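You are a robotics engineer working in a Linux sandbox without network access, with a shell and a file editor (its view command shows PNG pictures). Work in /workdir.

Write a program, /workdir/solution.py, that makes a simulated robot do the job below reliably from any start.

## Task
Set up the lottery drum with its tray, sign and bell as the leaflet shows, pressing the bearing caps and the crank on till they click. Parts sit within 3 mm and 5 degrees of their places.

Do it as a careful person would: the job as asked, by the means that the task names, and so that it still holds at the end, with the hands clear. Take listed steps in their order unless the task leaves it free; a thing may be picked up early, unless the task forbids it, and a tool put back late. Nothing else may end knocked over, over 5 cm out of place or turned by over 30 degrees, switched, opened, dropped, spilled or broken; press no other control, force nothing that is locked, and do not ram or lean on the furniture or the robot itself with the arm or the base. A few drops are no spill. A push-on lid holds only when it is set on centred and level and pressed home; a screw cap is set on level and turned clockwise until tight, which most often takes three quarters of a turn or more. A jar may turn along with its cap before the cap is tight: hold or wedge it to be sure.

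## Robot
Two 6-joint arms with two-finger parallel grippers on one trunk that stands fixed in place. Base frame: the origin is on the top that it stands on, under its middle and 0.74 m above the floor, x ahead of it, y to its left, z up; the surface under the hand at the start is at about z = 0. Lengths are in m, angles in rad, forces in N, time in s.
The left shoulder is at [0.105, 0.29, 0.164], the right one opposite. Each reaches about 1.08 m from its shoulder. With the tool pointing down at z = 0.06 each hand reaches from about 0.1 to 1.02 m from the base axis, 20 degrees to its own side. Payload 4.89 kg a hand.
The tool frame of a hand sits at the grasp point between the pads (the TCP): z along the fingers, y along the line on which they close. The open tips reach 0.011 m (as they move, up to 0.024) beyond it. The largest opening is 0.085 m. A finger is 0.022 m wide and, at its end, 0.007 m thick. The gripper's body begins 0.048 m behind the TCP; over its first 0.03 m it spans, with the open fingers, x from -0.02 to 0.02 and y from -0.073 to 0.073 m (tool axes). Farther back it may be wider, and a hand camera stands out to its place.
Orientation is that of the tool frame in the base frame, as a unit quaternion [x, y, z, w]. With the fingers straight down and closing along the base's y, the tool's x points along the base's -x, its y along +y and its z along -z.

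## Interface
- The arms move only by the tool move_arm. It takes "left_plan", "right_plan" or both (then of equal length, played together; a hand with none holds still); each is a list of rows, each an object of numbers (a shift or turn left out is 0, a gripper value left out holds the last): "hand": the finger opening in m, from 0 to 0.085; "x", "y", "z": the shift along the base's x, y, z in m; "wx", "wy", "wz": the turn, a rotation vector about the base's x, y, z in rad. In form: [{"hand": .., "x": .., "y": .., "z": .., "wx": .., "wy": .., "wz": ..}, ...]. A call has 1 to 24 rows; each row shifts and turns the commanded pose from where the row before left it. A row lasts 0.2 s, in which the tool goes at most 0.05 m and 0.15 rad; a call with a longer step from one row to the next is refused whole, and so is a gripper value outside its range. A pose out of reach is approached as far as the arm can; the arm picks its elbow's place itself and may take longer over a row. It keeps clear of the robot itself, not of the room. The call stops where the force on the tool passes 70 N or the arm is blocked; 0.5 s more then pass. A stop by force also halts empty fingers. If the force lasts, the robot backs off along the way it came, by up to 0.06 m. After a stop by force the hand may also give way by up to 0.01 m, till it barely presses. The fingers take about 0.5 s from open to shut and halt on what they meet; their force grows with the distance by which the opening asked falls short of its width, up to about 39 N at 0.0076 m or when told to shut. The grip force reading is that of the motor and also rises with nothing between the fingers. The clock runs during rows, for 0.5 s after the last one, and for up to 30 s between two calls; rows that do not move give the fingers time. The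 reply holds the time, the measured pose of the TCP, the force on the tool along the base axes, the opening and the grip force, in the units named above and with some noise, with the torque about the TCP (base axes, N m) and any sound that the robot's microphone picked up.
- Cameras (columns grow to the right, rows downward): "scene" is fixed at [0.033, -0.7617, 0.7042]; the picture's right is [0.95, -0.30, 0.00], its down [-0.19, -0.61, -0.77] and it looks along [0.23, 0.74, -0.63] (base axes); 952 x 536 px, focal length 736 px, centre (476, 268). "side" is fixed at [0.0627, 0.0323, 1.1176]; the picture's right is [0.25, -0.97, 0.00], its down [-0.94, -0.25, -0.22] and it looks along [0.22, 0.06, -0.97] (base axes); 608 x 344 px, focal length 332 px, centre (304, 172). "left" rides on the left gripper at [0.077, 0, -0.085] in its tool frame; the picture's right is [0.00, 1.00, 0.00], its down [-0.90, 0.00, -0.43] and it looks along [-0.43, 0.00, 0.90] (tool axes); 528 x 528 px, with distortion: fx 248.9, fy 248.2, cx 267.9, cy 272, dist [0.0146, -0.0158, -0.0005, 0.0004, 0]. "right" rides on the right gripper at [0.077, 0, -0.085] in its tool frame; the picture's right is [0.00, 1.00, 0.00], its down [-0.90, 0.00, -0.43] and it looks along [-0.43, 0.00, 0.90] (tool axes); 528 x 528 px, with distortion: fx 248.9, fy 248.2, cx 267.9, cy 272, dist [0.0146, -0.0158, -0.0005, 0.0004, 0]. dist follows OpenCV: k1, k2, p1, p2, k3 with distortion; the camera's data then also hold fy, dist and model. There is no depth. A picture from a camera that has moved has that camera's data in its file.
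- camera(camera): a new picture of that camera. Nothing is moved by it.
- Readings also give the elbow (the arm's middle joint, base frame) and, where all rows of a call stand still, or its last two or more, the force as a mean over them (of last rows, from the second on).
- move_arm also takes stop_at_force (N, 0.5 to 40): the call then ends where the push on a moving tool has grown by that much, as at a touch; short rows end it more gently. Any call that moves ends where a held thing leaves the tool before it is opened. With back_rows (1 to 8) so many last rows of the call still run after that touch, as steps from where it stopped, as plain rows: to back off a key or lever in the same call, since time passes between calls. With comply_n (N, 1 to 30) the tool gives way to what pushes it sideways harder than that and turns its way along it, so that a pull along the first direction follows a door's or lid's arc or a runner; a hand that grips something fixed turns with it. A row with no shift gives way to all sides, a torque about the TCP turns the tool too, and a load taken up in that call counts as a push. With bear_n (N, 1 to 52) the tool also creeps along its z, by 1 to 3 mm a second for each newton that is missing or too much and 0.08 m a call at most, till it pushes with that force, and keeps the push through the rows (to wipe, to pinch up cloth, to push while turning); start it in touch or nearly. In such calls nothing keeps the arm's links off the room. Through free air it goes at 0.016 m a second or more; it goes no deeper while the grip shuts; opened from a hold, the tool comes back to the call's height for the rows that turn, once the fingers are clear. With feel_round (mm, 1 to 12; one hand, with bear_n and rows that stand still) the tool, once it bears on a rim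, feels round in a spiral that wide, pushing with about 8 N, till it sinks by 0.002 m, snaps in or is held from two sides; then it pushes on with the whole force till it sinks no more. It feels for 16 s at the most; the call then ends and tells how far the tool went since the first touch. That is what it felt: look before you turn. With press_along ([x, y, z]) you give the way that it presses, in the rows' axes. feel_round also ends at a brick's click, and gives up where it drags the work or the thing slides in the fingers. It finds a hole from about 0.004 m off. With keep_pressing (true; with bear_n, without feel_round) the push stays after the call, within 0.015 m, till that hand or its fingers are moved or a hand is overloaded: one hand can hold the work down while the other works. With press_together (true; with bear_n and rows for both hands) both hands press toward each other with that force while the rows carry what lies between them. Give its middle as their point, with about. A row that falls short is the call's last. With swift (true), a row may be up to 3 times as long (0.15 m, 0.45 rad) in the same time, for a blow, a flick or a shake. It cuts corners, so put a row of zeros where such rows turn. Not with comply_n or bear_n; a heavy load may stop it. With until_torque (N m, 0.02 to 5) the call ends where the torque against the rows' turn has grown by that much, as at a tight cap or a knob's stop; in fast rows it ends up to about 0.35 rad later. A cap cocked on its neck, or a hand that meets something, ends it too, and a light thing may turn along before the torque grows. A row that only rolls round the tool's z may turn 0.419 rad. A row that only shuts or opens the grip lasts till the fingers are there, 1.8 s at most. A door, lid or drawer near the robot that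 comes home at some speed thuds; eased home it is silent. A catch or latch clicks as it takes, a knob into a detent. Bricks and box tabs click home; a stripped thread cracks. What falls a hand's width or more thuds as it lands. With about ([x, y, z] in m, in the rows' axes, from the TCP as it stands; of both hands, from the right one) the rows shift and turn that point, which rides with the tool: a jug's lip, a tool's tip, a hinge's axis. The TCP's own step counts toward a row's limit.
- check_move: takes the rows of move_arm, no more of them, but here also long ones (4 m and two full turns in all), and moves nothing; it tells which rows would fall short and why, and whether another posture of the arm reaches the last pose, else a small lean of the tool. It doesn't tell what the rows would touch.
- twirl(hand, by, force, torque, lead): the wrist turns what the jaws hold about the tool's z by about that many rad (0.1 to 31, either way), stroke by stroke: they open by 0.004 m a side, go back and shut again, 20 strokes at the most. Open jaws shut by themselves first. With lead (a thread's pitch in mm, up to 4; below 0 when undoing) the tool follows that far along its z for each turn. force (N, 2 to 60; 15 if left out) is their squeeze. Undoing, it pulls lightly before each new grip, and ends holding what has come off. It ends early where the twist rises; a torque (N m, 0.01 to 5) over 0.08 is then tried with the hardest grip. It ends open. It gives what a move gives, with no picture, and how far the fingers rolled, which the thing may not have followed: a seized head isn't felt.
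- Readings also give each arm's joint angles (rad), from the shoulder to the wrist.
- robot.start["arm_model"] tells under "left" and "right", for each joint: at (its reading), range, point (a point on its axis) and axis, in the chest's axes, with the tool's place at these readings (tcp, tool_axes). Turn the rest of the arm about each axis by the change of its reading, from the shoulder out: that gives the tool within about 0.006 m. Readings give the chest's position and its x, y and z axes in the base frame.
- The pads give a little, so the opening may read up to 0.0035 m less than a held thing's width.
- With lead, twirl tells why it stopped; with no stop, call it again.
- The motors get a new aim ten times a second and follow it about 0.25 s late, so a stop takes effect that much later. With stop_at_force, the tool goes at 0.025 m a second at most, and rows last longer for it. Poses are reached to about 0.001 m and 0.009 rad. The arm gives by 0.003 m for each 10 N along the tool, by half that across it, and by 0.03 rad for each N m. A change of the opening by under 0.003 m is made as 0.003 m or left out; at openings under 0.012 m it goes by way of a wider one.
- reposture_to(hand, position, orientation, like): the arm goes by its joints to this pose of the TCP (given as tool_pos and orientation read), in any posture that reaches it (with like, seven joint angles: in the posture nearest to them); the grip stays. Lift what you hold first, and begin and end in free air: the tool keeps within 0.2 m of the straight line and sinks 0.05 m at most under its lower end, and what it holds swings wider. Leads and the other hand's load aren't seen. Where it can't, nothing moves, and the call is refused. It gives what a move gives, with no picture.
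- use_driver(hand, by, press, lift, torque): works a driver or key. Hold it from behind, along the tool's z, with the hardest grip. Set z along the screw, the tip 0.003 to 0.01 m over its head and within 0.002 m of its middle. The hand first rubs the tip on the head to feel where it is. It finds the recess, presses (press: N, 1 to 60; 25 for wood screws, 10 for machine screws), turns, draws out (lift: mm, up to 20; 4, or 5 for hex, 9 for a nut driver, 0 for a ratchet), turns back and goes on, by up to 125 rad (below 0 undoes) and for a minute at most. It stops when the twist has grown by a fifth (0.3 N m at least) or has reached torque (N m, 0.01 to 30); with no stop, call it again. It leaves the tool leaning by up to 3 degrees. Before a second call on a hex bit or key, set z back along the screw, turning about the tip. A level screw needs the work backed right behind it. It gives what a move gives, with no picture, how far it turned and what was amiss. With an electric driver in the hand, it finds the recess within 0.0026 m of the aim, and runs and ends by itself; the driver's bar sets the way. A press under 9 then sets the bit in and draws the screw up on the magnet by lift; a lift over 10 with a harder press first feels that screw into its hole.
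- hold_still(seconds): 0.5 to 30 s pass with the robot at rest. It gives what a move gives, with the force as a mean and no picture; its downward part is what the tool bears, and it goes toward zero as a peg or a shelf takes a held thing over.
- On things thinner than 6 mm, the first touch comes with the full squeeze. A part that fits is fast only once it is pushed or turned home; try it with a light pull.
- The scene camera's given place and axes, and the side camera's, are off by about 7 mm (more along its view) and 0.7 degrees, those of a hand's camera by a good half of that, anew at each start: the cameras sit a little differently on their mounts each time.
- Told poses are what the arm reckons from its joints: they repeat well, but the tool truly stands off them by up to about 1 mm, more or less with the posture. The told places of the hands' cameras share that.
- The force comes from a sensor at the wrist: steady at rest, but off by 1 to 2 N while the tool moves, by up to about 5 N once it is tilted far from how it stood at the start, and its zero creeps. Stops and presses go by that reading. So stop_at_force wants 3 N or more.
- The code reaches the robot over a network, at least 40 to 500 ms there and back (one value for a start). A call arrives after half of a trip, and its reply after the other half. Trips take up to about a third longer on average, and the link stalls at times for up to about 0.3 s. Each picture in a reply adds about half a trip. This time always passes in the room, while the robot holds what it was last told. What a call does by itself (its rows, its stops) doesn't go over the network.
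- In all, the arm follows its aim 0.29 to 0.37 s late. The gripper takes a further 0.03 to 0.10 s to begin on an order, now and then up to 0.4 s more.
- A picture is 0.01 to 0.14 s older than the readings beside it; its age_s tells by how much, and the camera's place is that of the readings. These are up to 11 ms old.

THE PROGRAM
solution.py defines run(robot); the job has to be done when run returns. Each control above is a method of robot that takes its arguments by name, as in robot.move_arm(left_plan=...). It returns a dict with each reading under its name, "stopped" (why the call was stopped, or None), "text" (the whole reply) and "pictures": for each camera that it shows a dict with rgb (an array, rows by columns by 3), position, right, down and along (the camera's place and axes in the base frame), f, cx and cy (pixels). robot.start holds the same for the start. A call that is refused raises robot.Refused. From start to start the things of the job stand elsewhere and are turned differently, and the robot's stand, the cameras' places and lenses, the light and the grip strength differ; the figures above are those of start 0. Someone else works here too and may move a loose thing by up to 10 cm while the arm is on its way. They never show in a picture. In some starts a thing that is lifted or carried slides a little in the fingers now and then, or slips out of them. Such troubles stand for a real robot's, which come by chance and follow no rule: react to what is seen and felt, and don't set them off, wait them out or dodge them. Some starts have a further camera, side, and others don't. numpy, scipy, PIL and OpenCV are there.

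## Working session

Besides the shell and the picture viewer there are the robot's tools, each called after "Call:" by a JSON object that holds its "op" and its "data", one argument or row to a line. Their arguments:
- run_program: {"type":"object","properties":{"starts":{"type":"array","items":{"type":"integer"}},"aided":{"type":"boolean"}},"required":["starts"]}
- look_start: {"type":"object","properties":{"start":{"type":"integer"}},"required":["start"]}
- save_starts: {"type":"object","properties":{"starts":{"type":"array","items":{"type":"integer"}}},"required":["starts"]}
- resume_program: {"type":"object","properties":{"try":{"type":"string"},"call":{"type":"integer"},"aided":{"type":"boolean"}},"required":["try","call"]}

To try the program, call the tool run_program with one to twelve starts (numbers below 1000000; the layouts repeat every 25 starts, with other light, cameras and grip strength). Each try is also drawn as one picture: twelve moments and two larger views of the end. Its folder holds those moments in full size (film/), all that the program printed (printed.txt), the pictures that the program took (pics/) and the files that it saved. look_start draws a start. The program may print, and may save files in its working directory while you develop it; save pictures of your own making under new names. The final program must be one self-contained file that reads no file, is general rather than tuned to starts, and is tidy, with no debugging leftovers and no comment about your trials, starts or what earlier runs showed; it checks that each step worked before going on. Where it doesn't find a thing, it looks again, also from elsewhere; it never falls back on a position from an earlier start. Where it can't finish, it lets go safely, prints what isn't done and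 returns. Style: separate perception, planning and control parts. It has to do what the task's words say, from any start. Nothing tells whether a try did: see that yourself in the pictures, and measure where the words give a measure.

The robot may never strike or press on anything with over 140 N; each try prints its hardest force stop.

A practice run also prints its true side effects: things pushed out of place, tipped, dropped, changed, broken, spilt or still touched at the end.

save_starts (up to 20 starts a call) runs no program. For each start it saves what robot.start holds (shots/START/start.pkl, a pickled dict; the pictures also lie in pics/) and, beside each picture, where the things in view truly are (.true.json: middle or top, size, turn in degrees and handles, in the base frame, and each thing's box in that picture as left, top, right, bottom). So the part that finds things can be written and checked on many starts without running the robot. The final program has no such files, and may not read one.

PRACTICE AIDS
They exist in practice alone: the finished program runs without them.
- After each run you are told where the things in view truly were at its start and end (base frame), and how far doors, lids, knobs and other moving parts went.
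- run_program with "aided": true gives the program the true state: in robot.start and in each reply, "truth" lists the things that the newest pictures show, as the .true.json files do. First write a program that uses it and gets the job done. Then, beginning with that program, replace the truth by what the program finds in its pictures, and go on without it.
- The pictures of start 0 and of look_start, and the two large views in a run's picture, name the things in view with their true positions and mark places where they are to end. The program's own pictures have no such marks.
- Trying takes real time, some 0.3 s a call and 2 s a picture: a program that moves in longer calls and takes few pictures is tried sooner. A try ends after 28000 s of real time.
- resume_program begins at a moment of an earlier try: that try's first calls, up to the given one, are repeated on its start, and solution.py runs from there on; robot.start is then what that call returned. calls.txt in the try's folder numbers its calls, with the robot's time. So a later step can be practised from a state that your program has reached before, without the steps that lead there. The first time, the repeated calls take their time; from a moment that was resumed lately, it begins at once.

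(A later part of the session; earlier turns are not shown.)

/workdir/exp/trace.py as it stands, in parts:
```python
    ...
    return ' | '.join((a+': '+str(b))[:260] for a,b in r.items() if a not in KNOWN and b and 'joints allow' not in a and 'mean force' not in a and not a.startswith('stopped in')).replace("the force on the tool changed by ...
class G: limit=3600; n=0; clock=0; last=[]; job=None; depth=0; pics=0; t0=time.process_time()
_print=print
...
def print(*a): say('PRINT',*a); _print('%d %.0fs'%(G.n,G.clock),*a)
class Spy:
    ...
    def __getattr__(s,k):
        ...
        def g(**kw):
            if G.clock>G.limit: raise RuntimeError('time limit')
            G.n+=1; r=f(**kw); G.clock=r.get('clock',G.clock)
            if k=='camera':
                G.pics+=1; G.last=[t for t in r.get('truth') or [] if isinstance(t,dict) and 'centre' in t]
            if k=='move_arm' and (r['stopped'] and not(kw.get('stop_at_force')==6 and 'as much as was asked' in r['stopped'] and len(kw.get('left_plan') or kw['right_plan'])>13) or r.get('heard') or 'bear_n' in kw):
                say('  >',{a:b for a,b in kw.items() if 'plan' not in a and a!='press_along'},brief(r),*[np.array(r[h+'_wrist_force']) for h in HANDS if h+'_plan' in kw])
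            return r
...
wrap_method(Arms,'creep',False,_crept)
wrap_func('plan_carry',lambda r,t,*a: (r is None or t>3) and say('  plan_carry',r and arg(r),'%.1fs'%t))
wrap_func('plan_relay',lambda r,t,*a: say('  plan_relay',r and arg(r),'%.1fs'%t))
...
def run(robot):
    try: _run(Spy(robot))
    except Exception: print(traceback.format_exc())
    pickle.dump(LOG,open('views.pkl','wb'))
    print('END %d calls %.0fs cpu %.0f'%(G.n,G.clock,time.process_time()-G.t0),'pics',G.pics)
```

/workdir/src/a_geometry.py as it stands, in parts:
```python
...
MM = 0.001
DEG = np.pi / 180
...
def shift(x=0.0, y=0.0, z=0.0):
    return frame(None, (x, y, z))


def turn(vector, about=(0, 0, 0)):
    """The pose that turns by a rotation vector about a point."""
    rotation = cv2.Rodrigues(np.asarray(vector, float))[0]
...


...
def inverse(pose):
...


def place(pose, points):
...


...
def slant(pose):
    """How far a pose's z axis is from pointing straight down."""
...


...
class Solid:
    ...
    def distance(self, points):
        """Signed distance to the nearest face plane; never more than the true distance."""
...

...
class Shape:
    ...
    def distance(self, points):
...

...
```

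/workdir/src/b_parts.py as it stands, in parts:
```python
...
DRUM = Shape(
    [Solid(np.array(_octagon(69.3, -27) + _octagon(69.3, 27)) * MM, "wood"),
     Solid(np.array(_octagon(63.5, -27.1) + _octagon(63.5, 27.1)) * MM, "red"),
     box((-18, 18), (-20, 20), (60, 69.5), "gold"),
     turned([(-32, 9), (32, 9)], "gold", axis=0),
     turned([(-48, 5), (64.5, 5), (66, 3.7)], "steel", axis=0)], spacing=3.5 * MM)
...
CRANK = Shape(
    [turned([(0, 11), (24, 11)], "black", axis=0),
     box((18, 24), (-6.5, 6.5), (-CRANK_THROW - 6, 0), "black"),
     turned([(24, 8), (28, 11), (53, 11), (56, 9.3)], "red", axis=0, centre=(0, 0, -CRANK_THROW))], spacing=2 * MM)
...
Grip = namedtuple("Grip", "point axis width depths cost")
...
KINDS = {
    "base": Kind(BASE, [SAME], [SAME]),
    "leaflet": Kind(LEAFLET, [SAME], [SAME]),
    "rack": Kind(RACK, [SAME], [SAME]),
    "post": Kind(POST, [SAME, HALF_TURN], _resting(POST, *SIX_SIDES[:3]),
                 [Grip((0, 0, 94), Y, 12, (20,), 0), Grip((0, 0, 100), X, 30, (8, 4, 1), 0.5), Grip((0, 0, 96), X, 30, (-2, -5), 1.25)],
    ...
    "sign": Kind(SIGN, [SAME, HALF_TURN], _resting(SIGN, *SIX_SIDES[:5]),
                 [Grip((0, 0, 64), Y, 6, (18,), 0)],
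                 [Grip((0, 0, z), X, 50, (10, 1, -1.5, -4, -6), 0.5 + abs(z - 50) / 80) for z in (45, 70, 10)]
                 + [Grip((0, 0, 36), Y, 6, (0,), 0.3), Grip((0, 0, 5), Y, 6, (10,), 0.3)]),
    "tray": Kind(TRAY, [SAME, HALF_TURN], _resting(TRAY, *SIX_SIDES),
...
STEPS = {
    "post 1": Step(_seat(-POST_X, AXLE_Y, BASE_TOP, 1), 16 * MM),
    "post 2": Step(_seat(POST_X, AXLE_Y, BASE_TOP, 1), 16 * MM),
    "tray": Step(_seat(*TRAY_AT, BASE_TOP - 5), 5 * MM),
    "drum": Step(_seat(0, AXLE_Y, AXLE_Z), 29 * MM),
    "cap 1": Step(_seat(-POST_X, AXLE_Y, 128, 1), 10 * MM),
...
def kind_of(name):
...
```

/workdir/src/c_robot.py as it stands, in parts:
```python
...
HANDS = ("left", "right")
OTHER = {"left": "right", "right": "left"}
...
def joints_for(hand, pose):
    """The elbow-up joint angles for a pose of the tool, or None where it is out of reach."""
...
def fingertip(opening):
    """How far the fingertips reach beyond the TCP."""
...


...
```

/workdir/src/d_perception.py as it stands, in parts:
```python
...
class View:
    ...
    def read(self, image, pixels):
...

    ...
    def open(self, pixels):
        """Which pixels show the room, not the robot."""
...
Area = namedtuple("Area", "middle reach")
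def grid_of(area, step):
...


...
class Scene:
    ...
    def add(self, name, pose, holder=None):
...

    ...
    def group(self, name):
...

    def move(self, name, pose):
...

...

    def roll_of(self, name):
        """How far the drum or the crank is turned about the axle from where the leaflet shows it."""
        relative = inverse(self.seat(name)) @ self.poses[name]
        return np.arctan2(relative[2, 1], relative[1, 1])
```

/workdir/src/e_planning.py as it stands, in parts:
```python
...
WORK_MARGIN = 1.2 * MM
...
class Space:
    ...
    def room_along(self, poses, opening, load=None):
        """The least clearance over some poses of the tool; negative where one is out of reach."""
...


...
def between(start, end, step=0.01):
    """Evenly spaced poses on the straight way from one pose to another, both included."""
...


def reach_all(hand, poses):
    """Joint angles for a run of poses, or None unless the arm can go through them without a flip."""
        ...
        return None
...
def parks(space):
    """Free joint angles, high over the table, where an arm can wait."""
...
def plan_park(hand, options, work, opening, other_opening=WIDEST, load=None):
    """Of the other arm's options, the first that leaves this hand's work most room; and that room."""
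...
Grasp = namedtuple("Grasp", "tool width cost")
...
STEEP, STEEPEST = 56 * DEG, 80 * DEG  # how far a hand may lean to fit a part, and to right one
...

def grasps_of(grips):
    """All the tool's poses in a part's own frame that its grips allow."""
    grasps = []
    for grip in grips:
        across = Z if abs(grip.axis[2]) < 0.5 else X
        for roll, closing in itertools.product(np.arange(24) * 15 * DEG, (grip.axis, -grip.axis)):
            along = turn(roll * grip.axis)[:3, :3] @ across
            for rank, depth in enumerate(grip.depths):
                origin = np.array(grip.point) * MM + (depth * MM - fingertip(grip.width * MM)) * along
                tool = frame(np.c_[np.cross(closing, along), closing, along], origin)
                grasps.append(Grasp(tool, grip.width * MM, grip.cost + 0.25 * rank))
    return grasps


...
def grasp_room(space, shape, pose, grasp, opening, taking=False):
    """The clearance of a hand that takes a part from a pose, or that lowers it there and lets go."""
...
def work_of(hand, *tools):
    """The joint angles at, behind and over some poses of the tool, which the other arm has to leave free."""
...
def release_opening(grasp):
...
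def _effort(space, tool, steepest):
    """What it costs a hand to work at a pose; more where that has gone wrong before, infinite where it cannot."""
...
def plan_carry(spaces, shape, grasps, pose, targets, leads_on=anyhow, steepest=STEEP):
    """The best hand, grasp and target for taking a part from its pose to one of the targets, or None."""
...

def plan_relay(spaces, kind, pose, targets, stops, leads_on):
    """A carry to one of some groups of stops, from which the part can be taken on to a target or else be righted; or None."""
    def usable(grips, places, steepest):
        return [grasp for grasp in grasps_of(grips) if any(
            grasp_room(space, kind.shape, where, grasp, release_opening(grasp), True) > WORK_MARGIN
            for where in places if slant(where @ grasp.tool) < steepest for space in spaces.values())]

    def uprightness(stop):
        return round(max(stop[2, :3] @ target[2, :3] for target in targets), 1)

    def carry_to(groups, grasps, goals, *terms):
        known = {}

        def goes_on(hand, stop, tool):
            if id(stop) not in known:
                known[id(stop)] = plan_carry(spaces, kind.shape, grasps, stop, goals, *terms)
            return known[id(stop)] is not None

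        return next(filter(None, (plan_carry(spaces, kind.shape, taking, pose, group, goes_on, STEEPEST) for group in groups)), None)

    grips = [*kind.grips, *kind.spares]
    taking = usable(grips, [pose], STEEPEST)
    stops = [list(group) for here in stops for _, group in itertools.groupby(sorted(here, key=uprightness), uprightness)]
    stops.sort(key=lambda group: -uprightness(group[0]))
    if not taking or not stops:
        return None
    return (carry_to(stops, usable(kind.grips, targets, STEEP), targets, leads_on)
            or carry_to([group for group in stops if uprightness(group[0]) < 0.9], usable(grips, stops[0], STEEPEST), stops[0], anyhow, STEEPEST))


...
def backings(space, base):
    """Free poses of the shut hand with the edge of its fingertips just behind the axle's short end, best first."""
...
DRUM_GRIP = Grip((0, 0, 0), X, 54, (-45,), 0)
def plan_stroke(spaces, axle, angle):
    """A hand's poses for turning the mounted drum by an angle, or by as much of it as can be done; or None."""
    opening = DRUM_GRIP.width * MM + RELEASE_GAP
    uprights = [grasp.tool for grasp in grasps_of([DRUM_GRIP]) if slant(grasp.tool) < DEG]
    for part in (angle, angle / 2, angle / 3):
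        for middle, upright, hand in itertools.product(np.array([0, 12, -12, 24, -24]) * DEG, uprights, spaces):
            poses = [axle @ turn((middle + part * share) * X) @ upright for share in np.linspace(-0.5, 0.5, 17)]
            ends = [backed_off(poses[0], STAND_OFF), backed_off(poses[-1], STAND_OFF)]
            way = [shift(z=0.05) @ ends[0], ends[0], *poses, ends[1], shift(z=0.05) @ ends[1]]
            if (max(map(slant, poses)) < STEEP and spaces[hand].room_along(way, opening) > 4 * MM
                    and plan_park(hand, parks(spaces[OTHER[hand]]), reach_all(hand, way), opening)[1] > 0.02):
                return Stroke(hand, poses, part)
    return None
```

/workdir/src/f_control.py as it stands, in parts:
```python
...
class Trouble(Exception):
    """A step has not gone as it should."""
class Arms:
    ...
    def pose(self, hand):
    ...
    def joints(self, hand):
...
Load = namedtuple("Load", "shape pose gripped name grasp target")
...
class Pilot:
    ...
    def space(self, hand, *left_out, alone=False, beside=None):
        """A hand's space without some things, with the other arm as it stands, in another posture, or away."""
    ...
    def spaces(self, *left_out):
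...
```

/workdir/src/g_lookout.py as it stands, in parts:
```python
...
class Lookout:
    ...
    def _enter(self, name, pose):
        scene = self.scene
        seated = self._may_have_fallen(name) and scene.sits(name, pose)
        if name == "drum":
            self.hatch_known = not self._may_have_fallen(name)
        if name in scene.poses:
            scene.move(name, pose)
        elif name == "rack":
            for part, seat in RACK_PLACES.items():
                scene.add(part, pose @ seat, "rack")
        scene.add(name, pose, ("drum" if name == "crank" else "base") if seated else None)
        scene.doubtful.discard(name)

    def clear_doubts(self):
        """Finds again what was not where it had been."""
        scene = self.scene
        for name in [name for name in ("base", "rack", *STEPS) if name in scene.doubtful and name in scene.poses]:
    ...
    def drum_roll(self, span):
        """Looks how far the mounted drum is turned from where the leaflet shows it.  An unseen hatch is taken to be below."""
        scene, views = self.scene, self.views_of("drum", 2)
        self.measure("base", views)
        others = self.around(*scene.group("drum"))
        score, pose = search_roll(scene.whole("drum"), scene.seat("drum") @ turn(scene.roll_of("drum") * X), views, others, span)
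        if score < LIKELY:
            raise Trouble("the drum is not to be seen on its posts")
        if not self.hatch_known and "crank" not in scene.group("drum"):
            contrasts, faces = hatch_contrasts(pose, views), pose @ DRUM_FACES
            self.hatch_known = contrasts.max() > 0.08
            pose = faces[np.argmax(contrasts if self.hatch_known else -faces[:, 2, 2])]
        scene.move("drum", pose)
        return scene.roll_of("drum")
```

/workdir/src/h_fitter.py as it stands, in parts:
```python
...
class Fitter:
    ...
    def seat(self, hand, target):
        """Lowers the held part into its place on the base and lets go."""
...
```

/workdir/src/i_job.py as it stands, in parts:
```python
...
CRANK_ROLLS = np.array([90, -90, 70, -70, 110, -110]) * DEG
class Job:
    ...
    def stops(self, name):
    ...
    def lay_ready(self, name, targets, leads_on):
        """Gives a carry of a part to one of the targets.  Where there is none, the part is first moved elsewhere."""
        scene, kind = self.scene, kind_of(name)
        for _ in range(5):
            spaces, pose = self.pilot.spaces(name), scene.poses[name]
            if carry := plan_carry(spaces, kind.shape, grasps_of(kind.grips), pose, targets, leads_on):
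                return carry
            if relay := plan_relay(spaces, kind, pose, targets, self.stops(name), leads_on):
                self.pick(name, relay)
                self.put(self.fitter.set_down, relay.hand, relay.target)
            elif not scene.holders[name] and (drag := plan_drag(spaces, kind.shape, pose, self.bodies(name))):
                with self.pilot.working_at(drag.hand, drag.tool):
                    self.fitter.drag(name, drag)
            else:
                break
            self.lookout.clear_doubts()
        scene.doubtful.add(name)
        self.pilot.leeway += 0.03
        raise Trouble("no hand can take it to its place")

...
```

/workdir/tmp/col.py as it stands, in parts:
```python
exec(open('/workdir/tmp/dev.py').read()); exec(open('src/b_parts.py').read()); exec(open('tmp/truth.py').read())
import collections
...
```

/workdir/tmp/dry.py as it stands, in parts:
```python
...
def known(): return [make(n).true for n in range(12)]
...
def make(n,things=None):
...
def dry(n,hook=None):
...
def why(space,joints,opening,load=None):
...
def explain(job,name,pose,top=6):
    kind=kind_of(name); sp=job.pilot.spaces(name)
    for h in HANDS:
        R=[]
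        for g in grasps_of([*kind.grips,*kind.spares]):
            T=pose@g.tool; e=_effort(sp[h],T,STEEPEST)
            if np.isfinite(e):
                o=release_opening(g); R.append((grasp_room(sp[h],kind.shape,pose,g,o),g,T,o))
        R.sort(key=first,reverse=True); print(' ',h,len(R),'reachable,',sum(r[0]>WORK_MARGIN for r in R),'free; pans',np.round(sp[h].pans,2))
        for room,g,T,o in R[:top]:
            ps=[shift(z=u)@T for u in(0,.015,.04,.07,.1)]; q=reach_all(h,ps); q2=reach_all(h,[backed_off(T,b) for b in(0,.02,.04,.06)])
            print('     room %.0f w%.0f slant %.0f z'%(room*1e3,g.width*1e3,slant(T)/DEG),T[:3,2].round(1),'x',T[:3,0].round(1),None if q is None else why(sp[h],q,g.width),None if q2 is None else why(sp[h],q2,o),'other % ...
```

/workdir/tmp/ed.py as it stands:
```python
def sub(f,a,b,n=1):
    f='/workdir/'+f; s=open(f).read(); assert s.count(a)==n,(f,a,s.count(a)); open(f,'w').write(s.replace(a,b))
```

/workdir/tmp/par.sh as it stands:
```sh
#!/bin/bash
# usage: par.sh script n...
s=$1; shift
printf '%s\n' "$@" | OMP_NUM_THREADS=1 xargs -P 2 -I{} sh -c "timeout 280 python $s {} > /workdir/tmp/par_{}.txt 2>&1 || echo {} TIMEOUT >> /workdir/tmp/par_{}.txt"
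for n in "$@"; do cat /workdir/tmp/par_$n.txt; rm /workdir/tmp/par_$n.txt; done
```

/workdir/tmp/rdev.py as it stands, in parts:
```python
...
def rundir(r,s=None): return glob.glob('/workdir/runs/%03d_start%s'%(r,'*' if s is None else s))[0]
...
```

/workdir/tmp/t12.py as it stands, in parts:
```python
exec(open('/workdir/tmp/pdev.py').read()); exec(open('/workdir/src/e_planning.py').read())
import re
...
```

View /workdir/tmp/o.png

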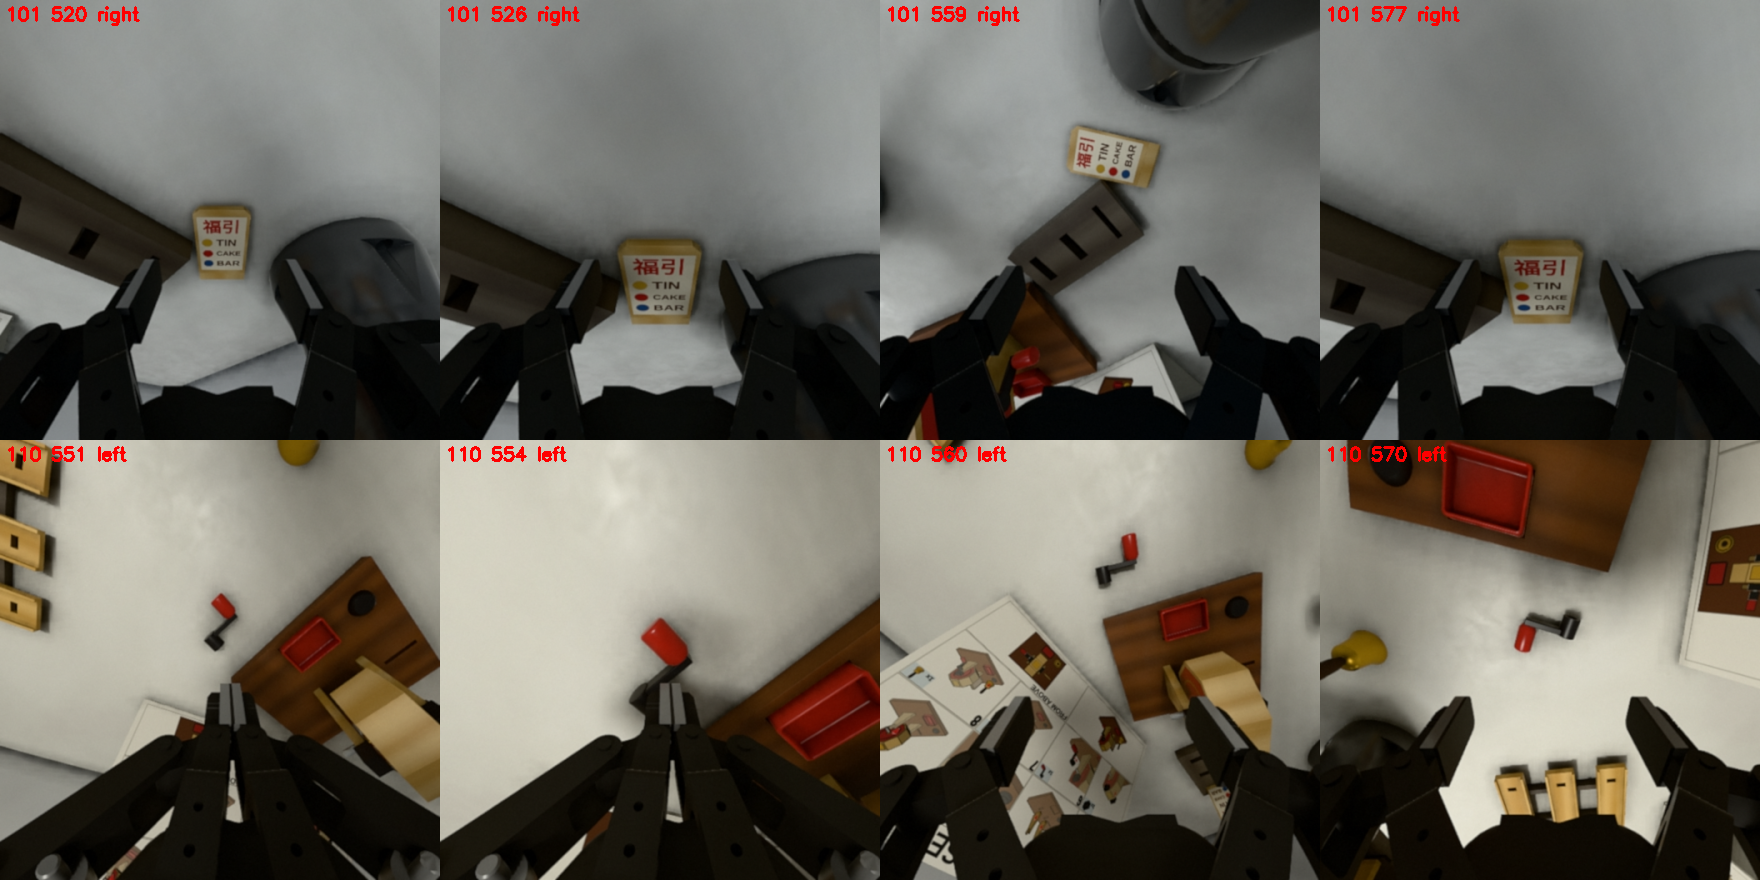

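```bash
cd /workdir && cat > tmp/ck.py <<'E'
# restore a job from a checkpoint / logged view for offline planning
exec(open('/workdir/tmp/dry.py').read())
np.set_printoptions(precision=3,suppress=True,linewidth=200)
def restore(r,st,n):
    global JOB,LOGS
    d=rundir(r,st); L=pickle.load(open(d+'/views.pkl','rb')); k=min(L,key=lambda k:abs(k[0]-n)); l=L[k]
    D=pickle.load(open(sorted(glob.glob(d+'/0*.pkl'))[0],'rb')); JOB=job=make(st%25); LOGS=[]
    job.scene.walls=D['scene']['walls']; job.scene.poses=dict(l['poses']); job.scene.holders=dict(l['holders']); job.pilot.least_pans.clear()
    job.arms.reading=l['read']; job.arms.aim={h:job.arms.pose(h) for h in HANDS}
    job.pilot.loads={h:x and Load(kind_of(x[0]).shape,x[1],x[2],x[0],Grasp(*x[3]),x[4]) for h,x in l['loads'].items()}
    return job
E
cat > tmp/t77.py <<'E'
exec(open('/workdir/tmp/ck.py').read())
job=restore(22,110,554); a=job.arms
T=a.pose('left'); print(T[:3],a.joints('left'),a.joints('right'),a.pose('right')[:3,3])
for dx in (0,0.03):
    q=joints_for('left',shift(dx,0,-0.03)@T); print(q,why(job.pilot.space('left','crank'),q,0.0))
job=restore(22,110,334); sc=job.scene; base=sc.poses['base']; sp=job.pilot.spaces('crank'); kind=kind_of('crank')
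print('roll',sc.roll_of('drum')/DEG)
for roll in (sc.roll_of('drum'),*CRANK_ROLLS):
    tg=sc.seat('crank')@turn(roll*X)
    for h in HANDS:
        B=backings(sp[OTHER[h]],base)
        for g in grasps_of(kind.grips):
            T=tg@g.tool
            if np.isfinite(_effort(sp[h],T,STEEP)) and g.cost==0:
                o=release_opening(g); r=grasp_room(sp[h],CRANK,tg,g,o)
                if r<0: continue
                start, load = shift(*(STEPS["crank"].entry + 0.008) * base[:3, 0]) @ T, (CRANK, inverse(T) @ tg)
                way=between(start, shift(z=0.2) @ start, 0.03); ra=sp[h].room_along(way,o,load)
                pk=ra>-1 and plan_park(h,[joints_for(OTHER[h],p) for p in B],reach_all(h,[T]+way),o,0,load)[1]
                print('%.0f'%(roll/DEG),h,len(B),'slant %.0f room %.1f way %.1f helper %.1f other %.1f pick %.1f'%(slant(T)/DEG,r*1e3,ra*1e3,pk*1e3,1e3*plan_park(h,parks(sp[OTHER[h]]),work_of(h,T),o)[1],1e3*grasp_room(sp[h],CRANK,sc.poses['crank'],g,o,True)))
E
python tmp/t77.py
```

```text
[[-0.864 -0.504 -0.001  0.317]
 [-0.504  0.864  0.004 -0.197]
 [-0.001  0.004 -1.     0.074]] [0.974 0.555 1.577 2.129 1.572 1.503] [ 1.347 -0.002  0.652  0.651  1.569 -0.004] [ 0.004 -0.062  0.659]
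[0.974 0.595 1.602 2.193 1.572 1.503] {'plane0': 20}
[0.937 0.619 1.56  2.175 1.572 1.466] {'plane0': 20}
roll -89.67028972596216
-90 left 0 slant 15 room 5.8 way 5.9 helper -1000.0 other 40.0 pick 1.2
-90 left 0 slant 15 room 12.5 way 9.1 helper -1000.0 other 40.0 pick 1.2
-90 left 0 slant 0 room 20.9 way 9.1 helper -1000.0 other 40.0 pick 3.9
-90 left 0 slant 0 room 20.9 way 9.1 helper -1000.0 other 40.0 pick 3.9
-90 left 0 slant 15 room 22.1 way 9.1 helper -1000.0 other 40.0 pick 1.2
-90 left 0 slant 15 room 22.1 way 9.1 helper -1000.0 other 40.0 pick -11.1
-90 left 0 slant 30 room 23.7 way 9.1 helper -1000.0 other 40.0 pick -22.5
-90 left 0 slant 30 room 23.7 way 9.1 helper -1000.0 other 40.0 pick -31.2
-90 right 0 slant 15 room 5.8 way 5.9 helper -1000.0 other 40.0 pick 1.2
-90 right 0 slant 15 room 12.5 way 9.1 helper -1000.0 other 40.0 pick 1.2
-90 right 0 slant 0 room 20.9 way 9.1 helper -1000.0 other 40.0 pick -1000.0
-90 right 0 slant 0 room 20.9 way 9.1 helper -1000.0 other 40.0 pick -1000.0
-90 right 0 slant 15 room 22.1 way 9.1 helper -1000.0 other 40.0 pick -1000.0
-90 right 0 slant 15 room 22.1 way 9.1 helper -1000.0 other 40.0 pick -1000.0
-90 right 0 slant 30 room 23.7 way 9.1 helper -1000.0 other 40.0 pick -1000.0
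-90 right 0 slant 30 room 23.7 way 9.1 helper -1000.0 other 40.0 pick -1000.0
-90 right 0 slant 45 room 10.4 way 5.6 helper -1000.0 other 40.0 pick -1000.0
-90 right 0 slant 45 room 1.5 way -1.2 helper -1000.0 other 40.0 pick -1000.0
90 left 0 slant 30 room 24.2 way 9.1 helper -1000.0 other 40.0 pick -1000.0
90 left 0 slant 15 room 22.6 way 9.1 helper -1000.0 other 40.0 pick -1000.0
90 left 0 slant 15 room 22.6 way 9.1 helper -1000.0 other 40.0 pick -1000.0
90 left 0 slant 0 room 21.4 way 9.1 helper -1000.0 other 40.0 pick -1000.0
90 left 0 slant 0 room 21.4 way 9.1 helper -1000.0 other 40.0 pick -1000.0
90 left 0 slant 15 room 12.5 way 9.1 helper -1000.0 other 40.0 pick -1000.0
90 left 0 slant 15 room 5.7 way 5.7 helper -1000.0 other 40.0 pick -1000.0
90 right 0 slant 30 room 18.5 way 0.6 helper -1000.0 other 40.0 pick -1000.0
90 right 0 slant 30 room 24.2 way 9.1 helper -1000.0 other 40.0 pick -1000.0
90 right 0 slant 15 room 22.6 way 9.1 helper -1000.0 other 40.0 pick -1000.0
90 right 0 slant 15 room 22.6 way 9.1 helper -1000.0 other 40.0 pick -1000.0
90 right 0 slant 0 room 21.4 way 9.1 helper -1000.0 other 40.0 pick -366.4
90 right 0 slant 0 room 21.4 way 9.1 helper -1000.0 other 40.0 pick -366.4
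90 right 0 slant 15 room 12.5 way 9.1 helper -1000.0 other 40.0 pick -355.5
90 right 0 slant 15 room 5.7 way 5.7 helper -1000.0 other 40.0 pick -355.5
-90 left 0 slant 15 room 6.0 way 6.0 helper -1000.0 other 40.0 pick 1.2
-90 left 0 slant 15 room 12.5 way 9.1 helper -1000.0 other 40.0 pick 1.2
-90 left 0 slant 0 room 20.9 way 9.1 helper -1000.0 other 40.0 pick 3.9
-90 left 0 slant 0 room 20.9 way 9.1 helper -1000.0 other 40.0 pick 3.9
-90 left 0 slant 15 room 22.2 way 9.1 helper -1000.0 other 40.0 pick 1.2
-90 left 0 slant 15 room 22.2 way 9.1 helper -1000.0 other 40.0 pick -11.1
-90 left 0 slant 30 room 23.7 way 9.1 helper -1000.0 other 40.0 pick -22.5
-90 left 0 slant 30 room 23.7 way 9.1 helper -1000.0 other 40.0 pick -31.2
-90 right 0 slant 15 room 6.0 way 6.0 helper -1000.0 other 40.0 pick 1.2
-90 right 0 slant 15 room 12.5 way 9.1 helper -1000.0 other 40.0 pick 1.2
-90 right 0 slant 0 room 20.9 way 9.1 helper -1000.0 other 40.0 pick -1000.0
-90 right 0 slant 0 room 20.9 way 9.1 helper -1000.0 other 40.0 pick -1000.0
-90 right 0 slant 15 room 22.2 way 9.1 helper -1000.0 other 40.0 pick -1000.0
-90 right 0 slant 15 room 22.2 way 9.1 helper -1000.0 other 40.0 pick -1000.0
-90 right 0 slant 30 room 23.7 way 9.1 helper -1000.0 other 40.0 pick -1000.0
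-90 right 0 slant 30 room 23.7 way 9.1 helper -1000.0 other 40.0 pick -1000.0
-90 right 0 slant 45 room 10.2 way 5.4 helper -1000.0 other 40.0 pick -1000.0
-90 right 0 slant 45 room 1.5 way -1.2 helper -1000.0 other 40.0 pick -1000.0
70 left 0 slant 36 room 14.1 way 5.9 helper -1000.0 other 40.0 pick -1000.0
70 left 0 slant 25 room 22.4 way 9.1 helper -1000.0 other 40.0 pick -1000.0
70 left 0 slant 20 room 21.0 way 9.1 helper -1000.0 other 40.0 pick -1000.0
70 left 0 slant 25 room 10.1 way 9.1 helper -1000.0 other 40.0 pick -1000.0
70 right 0 slant 36 room 14.1 way 5.9 helper -1000.0 other 40.0 pick -1000.0
70 right 0 slant 25 room 22.4 way 9.1 helper -1000.0 other 40.0 pick -1000.0
70 right 0 slant 25 room 22.4 way 9.1 helper -1000.0 other 40.0 pick -1000.0
70 right 0 slant 20 room 21.0 way 9.1 helper -1000.0 other 40.0 pick -366.4
70 right 0 slant 20 room 21.0 way 9.1 helper -1000.0 other 40.0 pick -366.4
70 right 0 slant 25 room 11.1 way 9.1 helper -1000.0 other 40.0 pick -355.5
70 right 0 slant 25 room 10.1 way 9.1 helper -1000.0 other 40.0 pick -355.5
-70 left 0 slant 25 room 10.7 way 9.1 helper -1000.0 other 40.0 pick 1.2
-70 left 0 slant 25 room 10.8 way 9.1 helper -1000.0 other 40.0 pick 1.2
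-70 left 0 slant 20 room 20.5 way 9.1 helper -1000.0 other 40.0 pick 3.9
-70 left 0 slant 20 room 20.5 way 9.1 helper -1000.0 other 40.0 pick 3.9
-70 left 0 slant 25 room 21.9 way 9.1 helper -1000.0 other 40.0 pick 1.2
-70 left 0 slant 25 room 21.9 way 9.1 helper -1000.0 other 40.0 pick -11.1
-70 left 0 slant 36 room 23.4 way 9.1 helper -1000.0 other 40.0 pick -22.5
-70 left 0 slant 36 room 23.4 way 9.1 helper -1000.0 other 40.0 pick -31.2
-70 right 0 slant 25 room 10.7 way 9.1 helper -1000.0 other 40.0 pick 1.2
-70 right 0 slant 25 room 10.8 way 9.1 helper -1000.0 other 40.0 pick 1.2
-70 right 0 slant 20 room 20.5 way 9.1 helper -1000.0 other 40.0 pick -1000.0
-70 right 0 slant 20 room 20.5 way 9.1 helper -1000.0 other 40.0 pick -1000.0
-70 right 0 slant 25 room 21.9 way 9.1 helper -1000.0 other 40.0 pick -1000.0
-70 right 0 slant 25 room 21.9 way 9.1 helper -1000.0 other 40.0 pick -1000.0
-70 right 0 slant 36 room 23.4 way 9.1 helper -1000.0 other 40.0 pick -1000.0
-70 right 0 slant 36 room 23.4 way 9.1 helper -1000.0 other 40.0 pick -1000.0
-70 right 0 slant 48 room 17.6 way 9.1 helper -1000.0 other 40.0 pick -1000.0
110 left 0 slant 36 room 24.4 way 9.1 helper -1000.0 other 40.0 pick -1000.0
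110 left 0 slant 36 room 24.4 way 9.1 helper -1000.0 other 40.0 pick -1000.0
110 left 0 slant 25 room 22.9 way 9.1 helper -1000.0 other 40.0 pick -1000.0
110 left 0 slant 25 room 22.9 way 9.1 helper -1000.0 other 40.0 pick -1000.0
110 left 0 slant 20 room 21.6 way 9.1 helper -1000.0 other 40.0 pick -1000.0
110 left 0 slant 20 room 21.6 way 9.1 helper -1000.0 other 40.0 pick -1000.0
110 left 0 slant 25 room 11.5 way 9.1 helper -1000.0 other 40.0 pick -1000.0
110 left 0 slant 25 room 10.9 way 9.1 helper -1000.0 other 40.0 pick -1000.0
110 right 0 slant 48 room 7.7 way 0.0 helper -1000.0 other 40.0 pick -1000.0
110 right 0 slant 36 room 24.4 way 9.1 helper -1000.0 other 40.0 pick -1000.0
110 right 0 slant 36 room 24.4 way 9.1 helper -1000.0 other 40.0 pick -1000.0
110 right 0 slant 25 room 22.9 way 9.1 helper -1000.0 other 40.0 pick -1000.0
110 right 0 slant 25 room 22.9 way 9.1 helper -1000.0 other 40.0 pick -1000.0
110 right 0 slant 20 room 21.6 way 9.1 helper -1000.0 other 40.0 pick -366.4
110 right 0 slant 20 room 21.6 way 9.1 helper -1000.0 other 40.0 pick -366.4
110 right 0 slant 25 room 11.5 way 9.1 helper -1000.0 other 40.0 pick -355.5
110 right 0 slant 25 room 10.9 way 9.1 helper -1000.0 other 40.0 pick -355.5
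-110 left 0 slant 25 room 10.9 way 9.1 helper -1000.0 other 40.0 pick 1.2
-110 left 0 slant 25 room 11.5 way 9.1 helper -1000.0 other 40.0 pick 1.2
-110 left 0 slant 20 room 21.2 way 9.1 helper -1000.0 other 40.0 pick 3.9
-110 left 0 slant 20 room 21.2 way 9.1 helper -1000.0 other 40.0 pick 3.9
-110 left 0 slant 25 room 22.6 way 9.1 helper -1000.0 other 40.0 pick 1.2
-110 left 0 slant 36 room 24.0 way 9.1 helper -1000.0 other 40.0 pick -22.5
-110 right 0 slant 25 room 10.9 way 9.1 helper -1000.0 other 40.0 pick 1.2
-110 right 0 slant 25 room 11.5 way 9.1 helper -1000.0 other 40.0 pick 1.2
-110 right 0 slant 20 room 21.2 way 9.1 helper -1000.0 other 40.0 pick -1000.0
-110 right 0 slant 20 room 21.2 way 9.1 helper -1000.0 other 40.0 pick -1000.0
-110 right 0 slant 25 room 22.6 way 9.1 helper -1000.0 other 40.0 pick -1000.0
-110 right 0 slant 25 room 22.6 way 9.1 helper -1000.0 other 40.0 pick -1000.0
-110 right 0 slant 36 room 24.0 way 9.1 helper -1000.0 other 40.0 pick -1000.0
-110 right 0 slant 36 room 24.0 way 9.1 helper -1000.0 other 40.0 pick -1000.0
```

```bash
cd /workdir && python - <<'E'
exec(open('tmp/ed.py').read())
e='src/e_planning.py'
sub(e,'''def grasps_of(grips):
    """All the tool's poses in a part's own frame that its grips allow."""
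''','''def _bite(shape, tool, width):
    """The area, in square millimetres, over which each pad of a hand at a pose lies on a shape."""
    pad = grid_of(Area(shift(z=fingertip(width) - 0.01) @ turn(90 * DEG * X), (10.5 * MM, 9.5 * MM)), MM).reshape(-1, 3)
    return min((shape.distance(place(tool, pad + side * (width / 2 - 1.5 * MM) * Y)) < 0).sum() for side in (-1, 1))


def grasps_of(shape, grips):
    """All the tool's poses in a part's own frame that some grips allow."""
''')
sub(e,'''                grasps.append(Grasp(tool, grip.width * MM, grip.cost + 0.25 * rank))
''','''                bite = _bite(shape, tool, grip.width * MM)
                if bite > 15:
                    grasps.append(Grasp(tool, grip.width * MM, grip.cost + 0.25 * min(rank, 2) + 1.5 * max(1 - bite / 60, 0)))
''')
sub(e,'grasps_of([DRUM_GRIP])','grasps_of(DRUM, [DRUM_GRIP])')
sub(e,'''def plan_relay(spaces, kind, pose, targets, stops, leads_on):
    """A carry to one of some groups of stops, from which the part can be taken on to a target or else be righted; or None."""
    def usable(grips, places, steepest):
        return [grasp for grasp in grasps_of(grips) if any(
            grasp_room(space, kind.shape, where, grasp, release_opening(grasp), True) > WORK_MARGIN
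            for where in places if slant(where @ grasp.tool) < steepest for space in spaces.values())]

    def uprightness''','''def usable(spaces, shape, grasps, poses, leads_on=anyhow, steepest=STEEP):
    """Those of some grasps with which a hand can hold a part at one of some poses."""
    return [grasp for grasp in grasps if any(
        grasp_room(space, shape, pose, grasp, release_opening(grasp), True) > WORK_MARGIN and leads_on(hand, pose, pose @ grasp.tool)
        for pose in poses if slant(pose @ grasp.tool) < steepest for hand, space in spaces.items())]


def plan_relay(spaces, kind, fitting, pose, targets, stops, leads_on):
    """A carry to one of some groups of stops, or None.

    From there the part can be taken on to a target with one of the fitting grasps, or else be righted.
    """
    def uprightness''')
sub(e,'''            if id(stop) not in known:
                known[id(stop)] = plan_carry(spaces, kind.shape, grasps, stop, goals, *terms)
            return known[id(stop)] is not None
''','''            if id(stop) not in known and len(known) < 40:
                known[id(stop)] = plan_carry(spaces, kind.shape, grasps, stop, goals, *terms)
            return known.get(id(stop)) is not None
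''')
sub(e,'''    grips = [*kind.grips, *kind.spares]
    taking = usable(grips, [pose], STEEPEST)
''','''    every = grasps_of(kind.shape, [*kind.grips, *kind.spares])
    taking = usable(spaces, kind.shape, every, [pose], anyhow, STEEPEST)
''')
sub(e,'''    return (carry_to(stops, usable(kind.grips, targets, STEEP), targets, leads_on)
            or carry_to([group for group in stops if uprightness(group[0]) < 0.9], usable(grips, stops[0], STEEPEST), stops[0], anyhow, STEEPEST))
''','''    return (carry_to(stops, fitting, targets, leads_on)
            or carry_to([group for group in stops if uprightness(group[0]) < 0.9],
                        usable(spaces, kind.shape, every, stops[0], anyhow, STEEPEST), stops[0], anyhow, STEEPEST))
''')
j='src/i_job.py'
sub(j,'''        scene, kind = self.scene, kind_of(name)
        for _ in range(5):
            spaces, pose = self.pilot.spaces(name), scene.poses[name]
            if carry := plan_carry(spaces, kind.shape, grasps_of(kind.grips), pose, targets, leads_on):
                return carry
            if relay := plan_relay(spaces, kind, pose, targets, self.stops(name), leads_on):
''','''        scene, kind = self.scene, kind_of(name)
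        fitting = grasps_of(kind.shape, kind.grips)
        for _ in range(5):
            spaces, pose = self.pilot.spaces(name), scene.poses[name]
            if carry := plan_carry(spaces, kind.shape, fitting, pose, targets, leads_on):
                return carry
            if not (fitting := usable(spaces, kind.shape, fitting, targets, leads_on)):
                scene.doubtful.add("base")
                raise Trouble("no hand has room at its place")
            if relay := plan_relay(spaces, kind, fitting, pose, targets, self.stops(name), leads_on):
''')
b='src/b_parts.py'
sub(b,'''                 [Grip((0, 0, 64), Y, 6, (18,), 0)],
                 [Grip((0, 0, z), X, 50, (10, 1, -1.5, -4, -6), 0.5 + abs(z - 50) / 80) for z in (45, 70, 10)]
                 + [Grip((0, 0, 36), Y, 6, (0,), 0.3), Grip((0, 0, 5), Y, 6, (10,), 0.3)]),''','''                 [Grip((0, 0, 64), Y, 6, (18,), 0)] + [Grip((0, 0, z), X, 50, (-9,), 1.5) for z in (45, 70)],
                 [Grip((0, 0, z), X, 50, (10, 1.5, -1.4, -4.7, -9), 0.5 + abs(z - 50) / 80) for z in (45, 70, 10)]
                 + [Grip((0, 0, 36), Y, 6, (0,), 0.3), Grip((0, 0, 5), Y, 6, (10,), 0.3)]),''')
d='src/d_perception.py'
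sub(d,'''    def roll_of(self, name):''','''    def centre(self, name):
        """Puts a part that has been seen in its seat exactly there; drum and crank keep their turn about the axle."""
        self.move(name, self.seat(name) @ turn((name in ("drum", "crank")) * self.roll_of(name) * X))

    def roll_of(self, name):''')
g='src/g_lookout.py'
sub(g,'''        scene.move("drum", pose)
        return''','''        scene.move("drum", pose)
        scene.centre("drum")
        return''')
sub(g,'''        scene.doubtful.discard(name)

    def clear_doubts''','''        scene.doubtful.discard(name)
        if seated:
            scene.centre(name)

    def clear_doubts''')
sub('tmp/dry.py','grasps_of([*kind.grips,*kind.spares])','grasps_of(kind.shape,[*kind.grips,*kind.spares])')
sub('exp/trace.py',"if G.clock>G.limit: raise","if G.clock>G.limit or time.process_time()-G.t0>G.cpu or time.time()-G.w0>G.wall: raise")
sub('exp/trace.py',"limit=3600;","limit=3600; cpu=900; wall=4500; w0=time.time();")
sub('exp/trace.py',"except Exception: print(traceback.format_exc())","except RuntimeError as e: print(e)\n    except Exception: print(traceback.format_exc())")
sub('exp/trace.py',"(r is None or t>3) and","t>3 and")
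E
cat > tmp/t78.py <<'E'
exec(open('/workdir/tmp/rdev.py').read())
for n,k in KINDS.items():
    for g in [*k.grips,*k.spares][:7]:
        t=time.time(); G=grasps_of(k.shape,[g]); print(n,g.point,g.width,len(G),'of',48*len(g.depths),'min bite',min(_bite(k.shape,x.tool,x.width) for x in G),'%.2fs'%(time.time()-t))
E
python tmp/t78.py
```

```text
post (0, 0, 94) 12 48 of 48 min bite 204 0.03s
post (0, 0, 100) 30 144 of 144 min bite 154 0.09s
post (0, 0, 96) 30 96 of 96 min bite 22 0.06s
post (0, 0, -9) 40 96 of 96 min bite 81 0.06s
post (0, 0, 0) 12 48 of 48 min bite 426 0.03s
post (0, 0, 35) 12 48 of 48 min bite 440 0.03s
post (0, 0, 108) 30 96 of 96 min bite 95 0.06s
sign (0, 0, 64) 6 48 of 48 min bite 440 0.01s
sign (0, 0, 45) 50 28 of 48 min bite 21 0.01s
sign (0, 0, 70) 50 20 of 48 min bite 18 0.01s
sign (0, 0, 45) 50 208 of 240 min bite 21 0.06s
sign (0, 0, 70) 50 200 of 240 min bite 18 0.06s
sign (0, 0, 10) 50 208 of 240 min bite 21 0.06s
sign (0, 0, 36) 6 48 of 48 min bite 440 0.01s
tray (0, 0, 13) 50 48 of 48 min bite 283 0.01s
tray (0, 0, 13) 50 96 of 96 min bite 151 0.03s
tray (0, 0, 13) 70 48 of 48 min bite 283 0.01s
tray (0, 0, 13) 70 96 of 96 min bite 151 0.03s
drum (0, 0, 0) 54 96 of 96 min bite 440 0.08s
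drum (0, 0, 0) 54 96 of 96 min bite 374 0.08s
drum (-42, 0, 0) 10 96 of 96 min bite 47 0.08s
drum (-42, 0, 0) 10 96 of 96 min bite 47 0.08s
drum (-42, 0, 0) 10 96 of 96 min bite 47 0.08s
drum (-42, 0, 0) 10 96 of 96 min bite 47 0.08s
drum (48, 0, 0) 10 96 of 96 min bite 102 0.08s
cap (0, 0, 13) 37 96 of 96 min bite 228 0.03s
cap (0, -4, 13) 37 96 of 96 min bite 159 0.03s
cap (0, 4, 13) 37 96 of 96 min bite 159 0.03s
cap (0, 0, 11) 37 144 of 144 min bite 175 0.04s
cap (0, 0, 11) 19 144 of 144 min bite 220 0.04s
cap (0, 0, 11) 22 144 of 144 min bite 176 0.04s
crank (41, 0, -46.0) 22 144 of 144 min bite 154 0.09s
crank (41, 0, -46.0) 22 96 of 96 min bite 154 0.06s
crank (41, 0, -46.0) 22 96 of 96 min bite 154 0.06s
crank (9, 0, 0) 22 96 of 96 min bite 110 0.06s
crank (9, 0, 0) 22 96 of 96 min bite 110 0.06s
crank (9, 0, 0) 22 96 of 96 min bite 110 0.06s
crank (9, 0, 0) 22 96 of 96 min bite 110 0.06s
bell (0, 0, 78) 16 144 of 144 min bite 101 0.11s
bell (0, 0, 78) 16 144 of 144 min bite 101 0.11s
bell (0, 0, 78) 16 144 of 144 min bite 101 0.11s
bell (0, 0, 78) 16 144 of 144 min bite 101 0.11s
bell (0, 0, 78) 16 144 of 144 min bite 101 0.11s
bell (0, 0, 78) 16 144 of 144 min bite 101 0.11s
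bell (0, 0, 56) 13 96 of 96 min bite 113 0.07s
```

```bash
cd /workdir && time tmp/par.sh tmp/t70.py 0 1 2 3 4 5 | cut -c1-230
```

```text
0 post 1 tilt   0 [0.46 0.19 0.07] OK   1s l/12/0-0°/0.2 
0 tray   tilt   0 [ 0.18 -0.04  0.01] OK   1s r/50/0-0°/1.1 
0 cap 1  tilt  90 [0.4  0.15 0.01] OK   7s l/37/0-0°/1.0 l/37/45-45°/2.8 
0 sign   tilt   7 [0.4  0.35 0.06] OK   1s l/6/7-0°/0.3 
0 bell   tilt 101 [ 0.42 -0.33  0.02] OK   9s r/16/26-75°/3.2 r/16/0-0°/0.2 
0 crank  tilt  90 [ 0.38 -0.14  0.02] OK   6s roll 90 r/22/29-0°/1.4 roll 0 
0 drum   tilt 149 [0.37 0.22 0.05] OK   5s l/54/59-0°/1.3 r/54/0-0°/0.3 
0 post 2 tilt  76 [0.49 0.23 0.03] OK   1s l/30/32-45°/2.5 
0 cap 2 collides
1 post 1 tilt   0 [0.22 0.16 0.07] OK   1s r/12/0-0°/0.7 
1 cap 1  tilt   0 [0.44 0.15 0.01] OK   2s l/37/15-15°/1.9 
1 sign   tilt  90 [ 0.3  -0.24  0.  ] OK   5s l/50/45-45°/5.3 r/6/0-0°/0.1 
1 crank  tilt  90 [ 0.24 -0.17  0.01] OK   48s drag[ 2 -3] roll 110 l/22/0-20°/1.1 roll 0 
1 drum   tilt  34 [ 0.28 -0.54  0.07] OK   6s r/54/59-0°/1.3 l/54/0-0°/0.2 
2 post 1 tilt   0 [0.4  0.28 0.07] OK   1s l/12/0-0°/0.4 
2 tray   tilt   0 [0.12 0.19 0.01] OK   1s r/50/0-0°/1.2 
2 cap 1 collides
2 sign   tilt  90 [0.42 0.31 0.03] OK   14s l/50/25-15°/3.4 r/50/30-60°/4.8 r/6/0-0°/0.2 
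2 bell   tilt   0 [ 0.16 -0.11  0.05] OK   1s r/16/0-0°/0.2 
2 crank  tilt  90 [ 0.23 -0.17  0.01] OK   4s roll -90 r/22/0-0°/0.6 roll -0 
2 drum   tilt 149 [ 0.51 -0.23  0.05] OK   4s r/54/58-0°/1.4 r/54/0-0°/0.2 
2 post 2 tilt  99 [0.6  0.33 0.02] OK   13s drag[-3  1] l/30/30-30°/3.0 r/30/45-45°/4.0 
2 cap 2  tilt   0 [0.25 0.29 0.01] OK   2s r/37/15-15°/1.8 
3 post 1 tilt   0 [0.28 0.15 0.07] OK   1s r/12/0-0°/1.0 
3 sign   tilt 150 [0.44 0.22 0.06] FAIL 13s r/6/30-30°/2.4 sign: no hand can get there. sign: no hand can get there. 
3 bell   tilt 101 [ 0.41 -0.12  0.02] OK   83s l/13/9-4°/0.8 l/13/42-60°/2.8 l/16/0-0°/0.4 
3 crank  tilt  90 [ 0.01 -0.21  0.01] OK   6s roll -90 l/22/0-0°/0.7 roll 0 
3 drum   tilt  90 [ 0.28 -0.13  0.09] OK   1s r/54/0-0°/0.2 
3 post 2 tilt 101 [0.19 0.11 0.02] OK   7s r/30/11-0°/2.1 l/30/45-45°/4.2 
3 cap 2  tilt  90 [ 0.25 -0.04  0.03] FAIL 18s cap 2: no hand can take it to its place. cap 2: no hand can take it to its place. 
4 post 1 tilt  90 [0.45 0.09 0.03] OK   5s l/30/0-0°/1.7 l/30/45-45°/4.2 
4 cap 1  tilt   0 [0.12 0.15 0.01] OK   2s r/37/15-15°/1.7 
4 sign   tilt   0 [0.24 0.31 0.06] OK   1s r/6/0-0°/0.5 
4 bell   tilt 101 [ 0.19 -0.56  0.02] OK   43s r/16/19-19°/2.1 l/13/30-75°/3.5 r/16/0-0°/0.3 
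4 crank  tilt  90 [ 0.11 -0.21  0.01] OK   14s roll 70 l/22/0-20°/1.1 roll 0 
4 drum   tilt  90 [ 0.43 -0.22  0.07] OK   1s r/54/0-0°/0.1 
4 post 2 tilt 103 [0.37 0.19 0.02] OK   14s l/30/18-30°/3.4 l/30/30-60°/4.5 l/12/0-0°/0.1 
4 cap 2  tilt   0 [ 0.23 -0.05  0.01] OK   2s l/37/15-15°/1.6 
5 post 1 tilt   0 [0.51 0.39 0.07] OK   1s l/12/0-0°/0.3 
5 tray   tilt  90 [0.45 0.81 0.02] OK   12s drag[ -5 -20] l/70/60-30°/3.3 r/50/0-0°/1.1 tray: there is no free way for the left hand. 
5 cap 1  tilt  90 [0.45 0.44 0.01] OK   5s l/37/0-0°/0.7 l/37/45-45°/2.7 
5 sign   tilt  90 [ 0.4   0.38 -0.  ] OK   48s drag[-2  4] l/50/0-0°/1.9 l/50/30-60°/4.9 l/6/0-0°/0.3 
5 bell   tilt 101 [ 0.07 -0.01  0.02] FAIL 30s bell: no hand can take it to its place. bell: no hand can take it to its place. 
5 crank  tilt  90 [0.12 0.12 0.01] OK   7s roll -90 r/22/0-0°/0.6 roll 0 
5 drum   tilt  18 [0.44 0.05 0.05] OK   6s l/10/42-30°/3.5 r/54/0-0°/0.3 
5 post 2 tilt  51 [0.57 0.41 0.08] OK   5s l/12/7-45°/1.3 r/12/0-0°/0.8 
5 cap 2  tilt   0 [0.38 0.29 0.03] OK   7s l/19/15-15°/1.9 r/37/15-15°/1.5 
real	4m35.504s
user	7m44.084s
sys	0m0.546s
```

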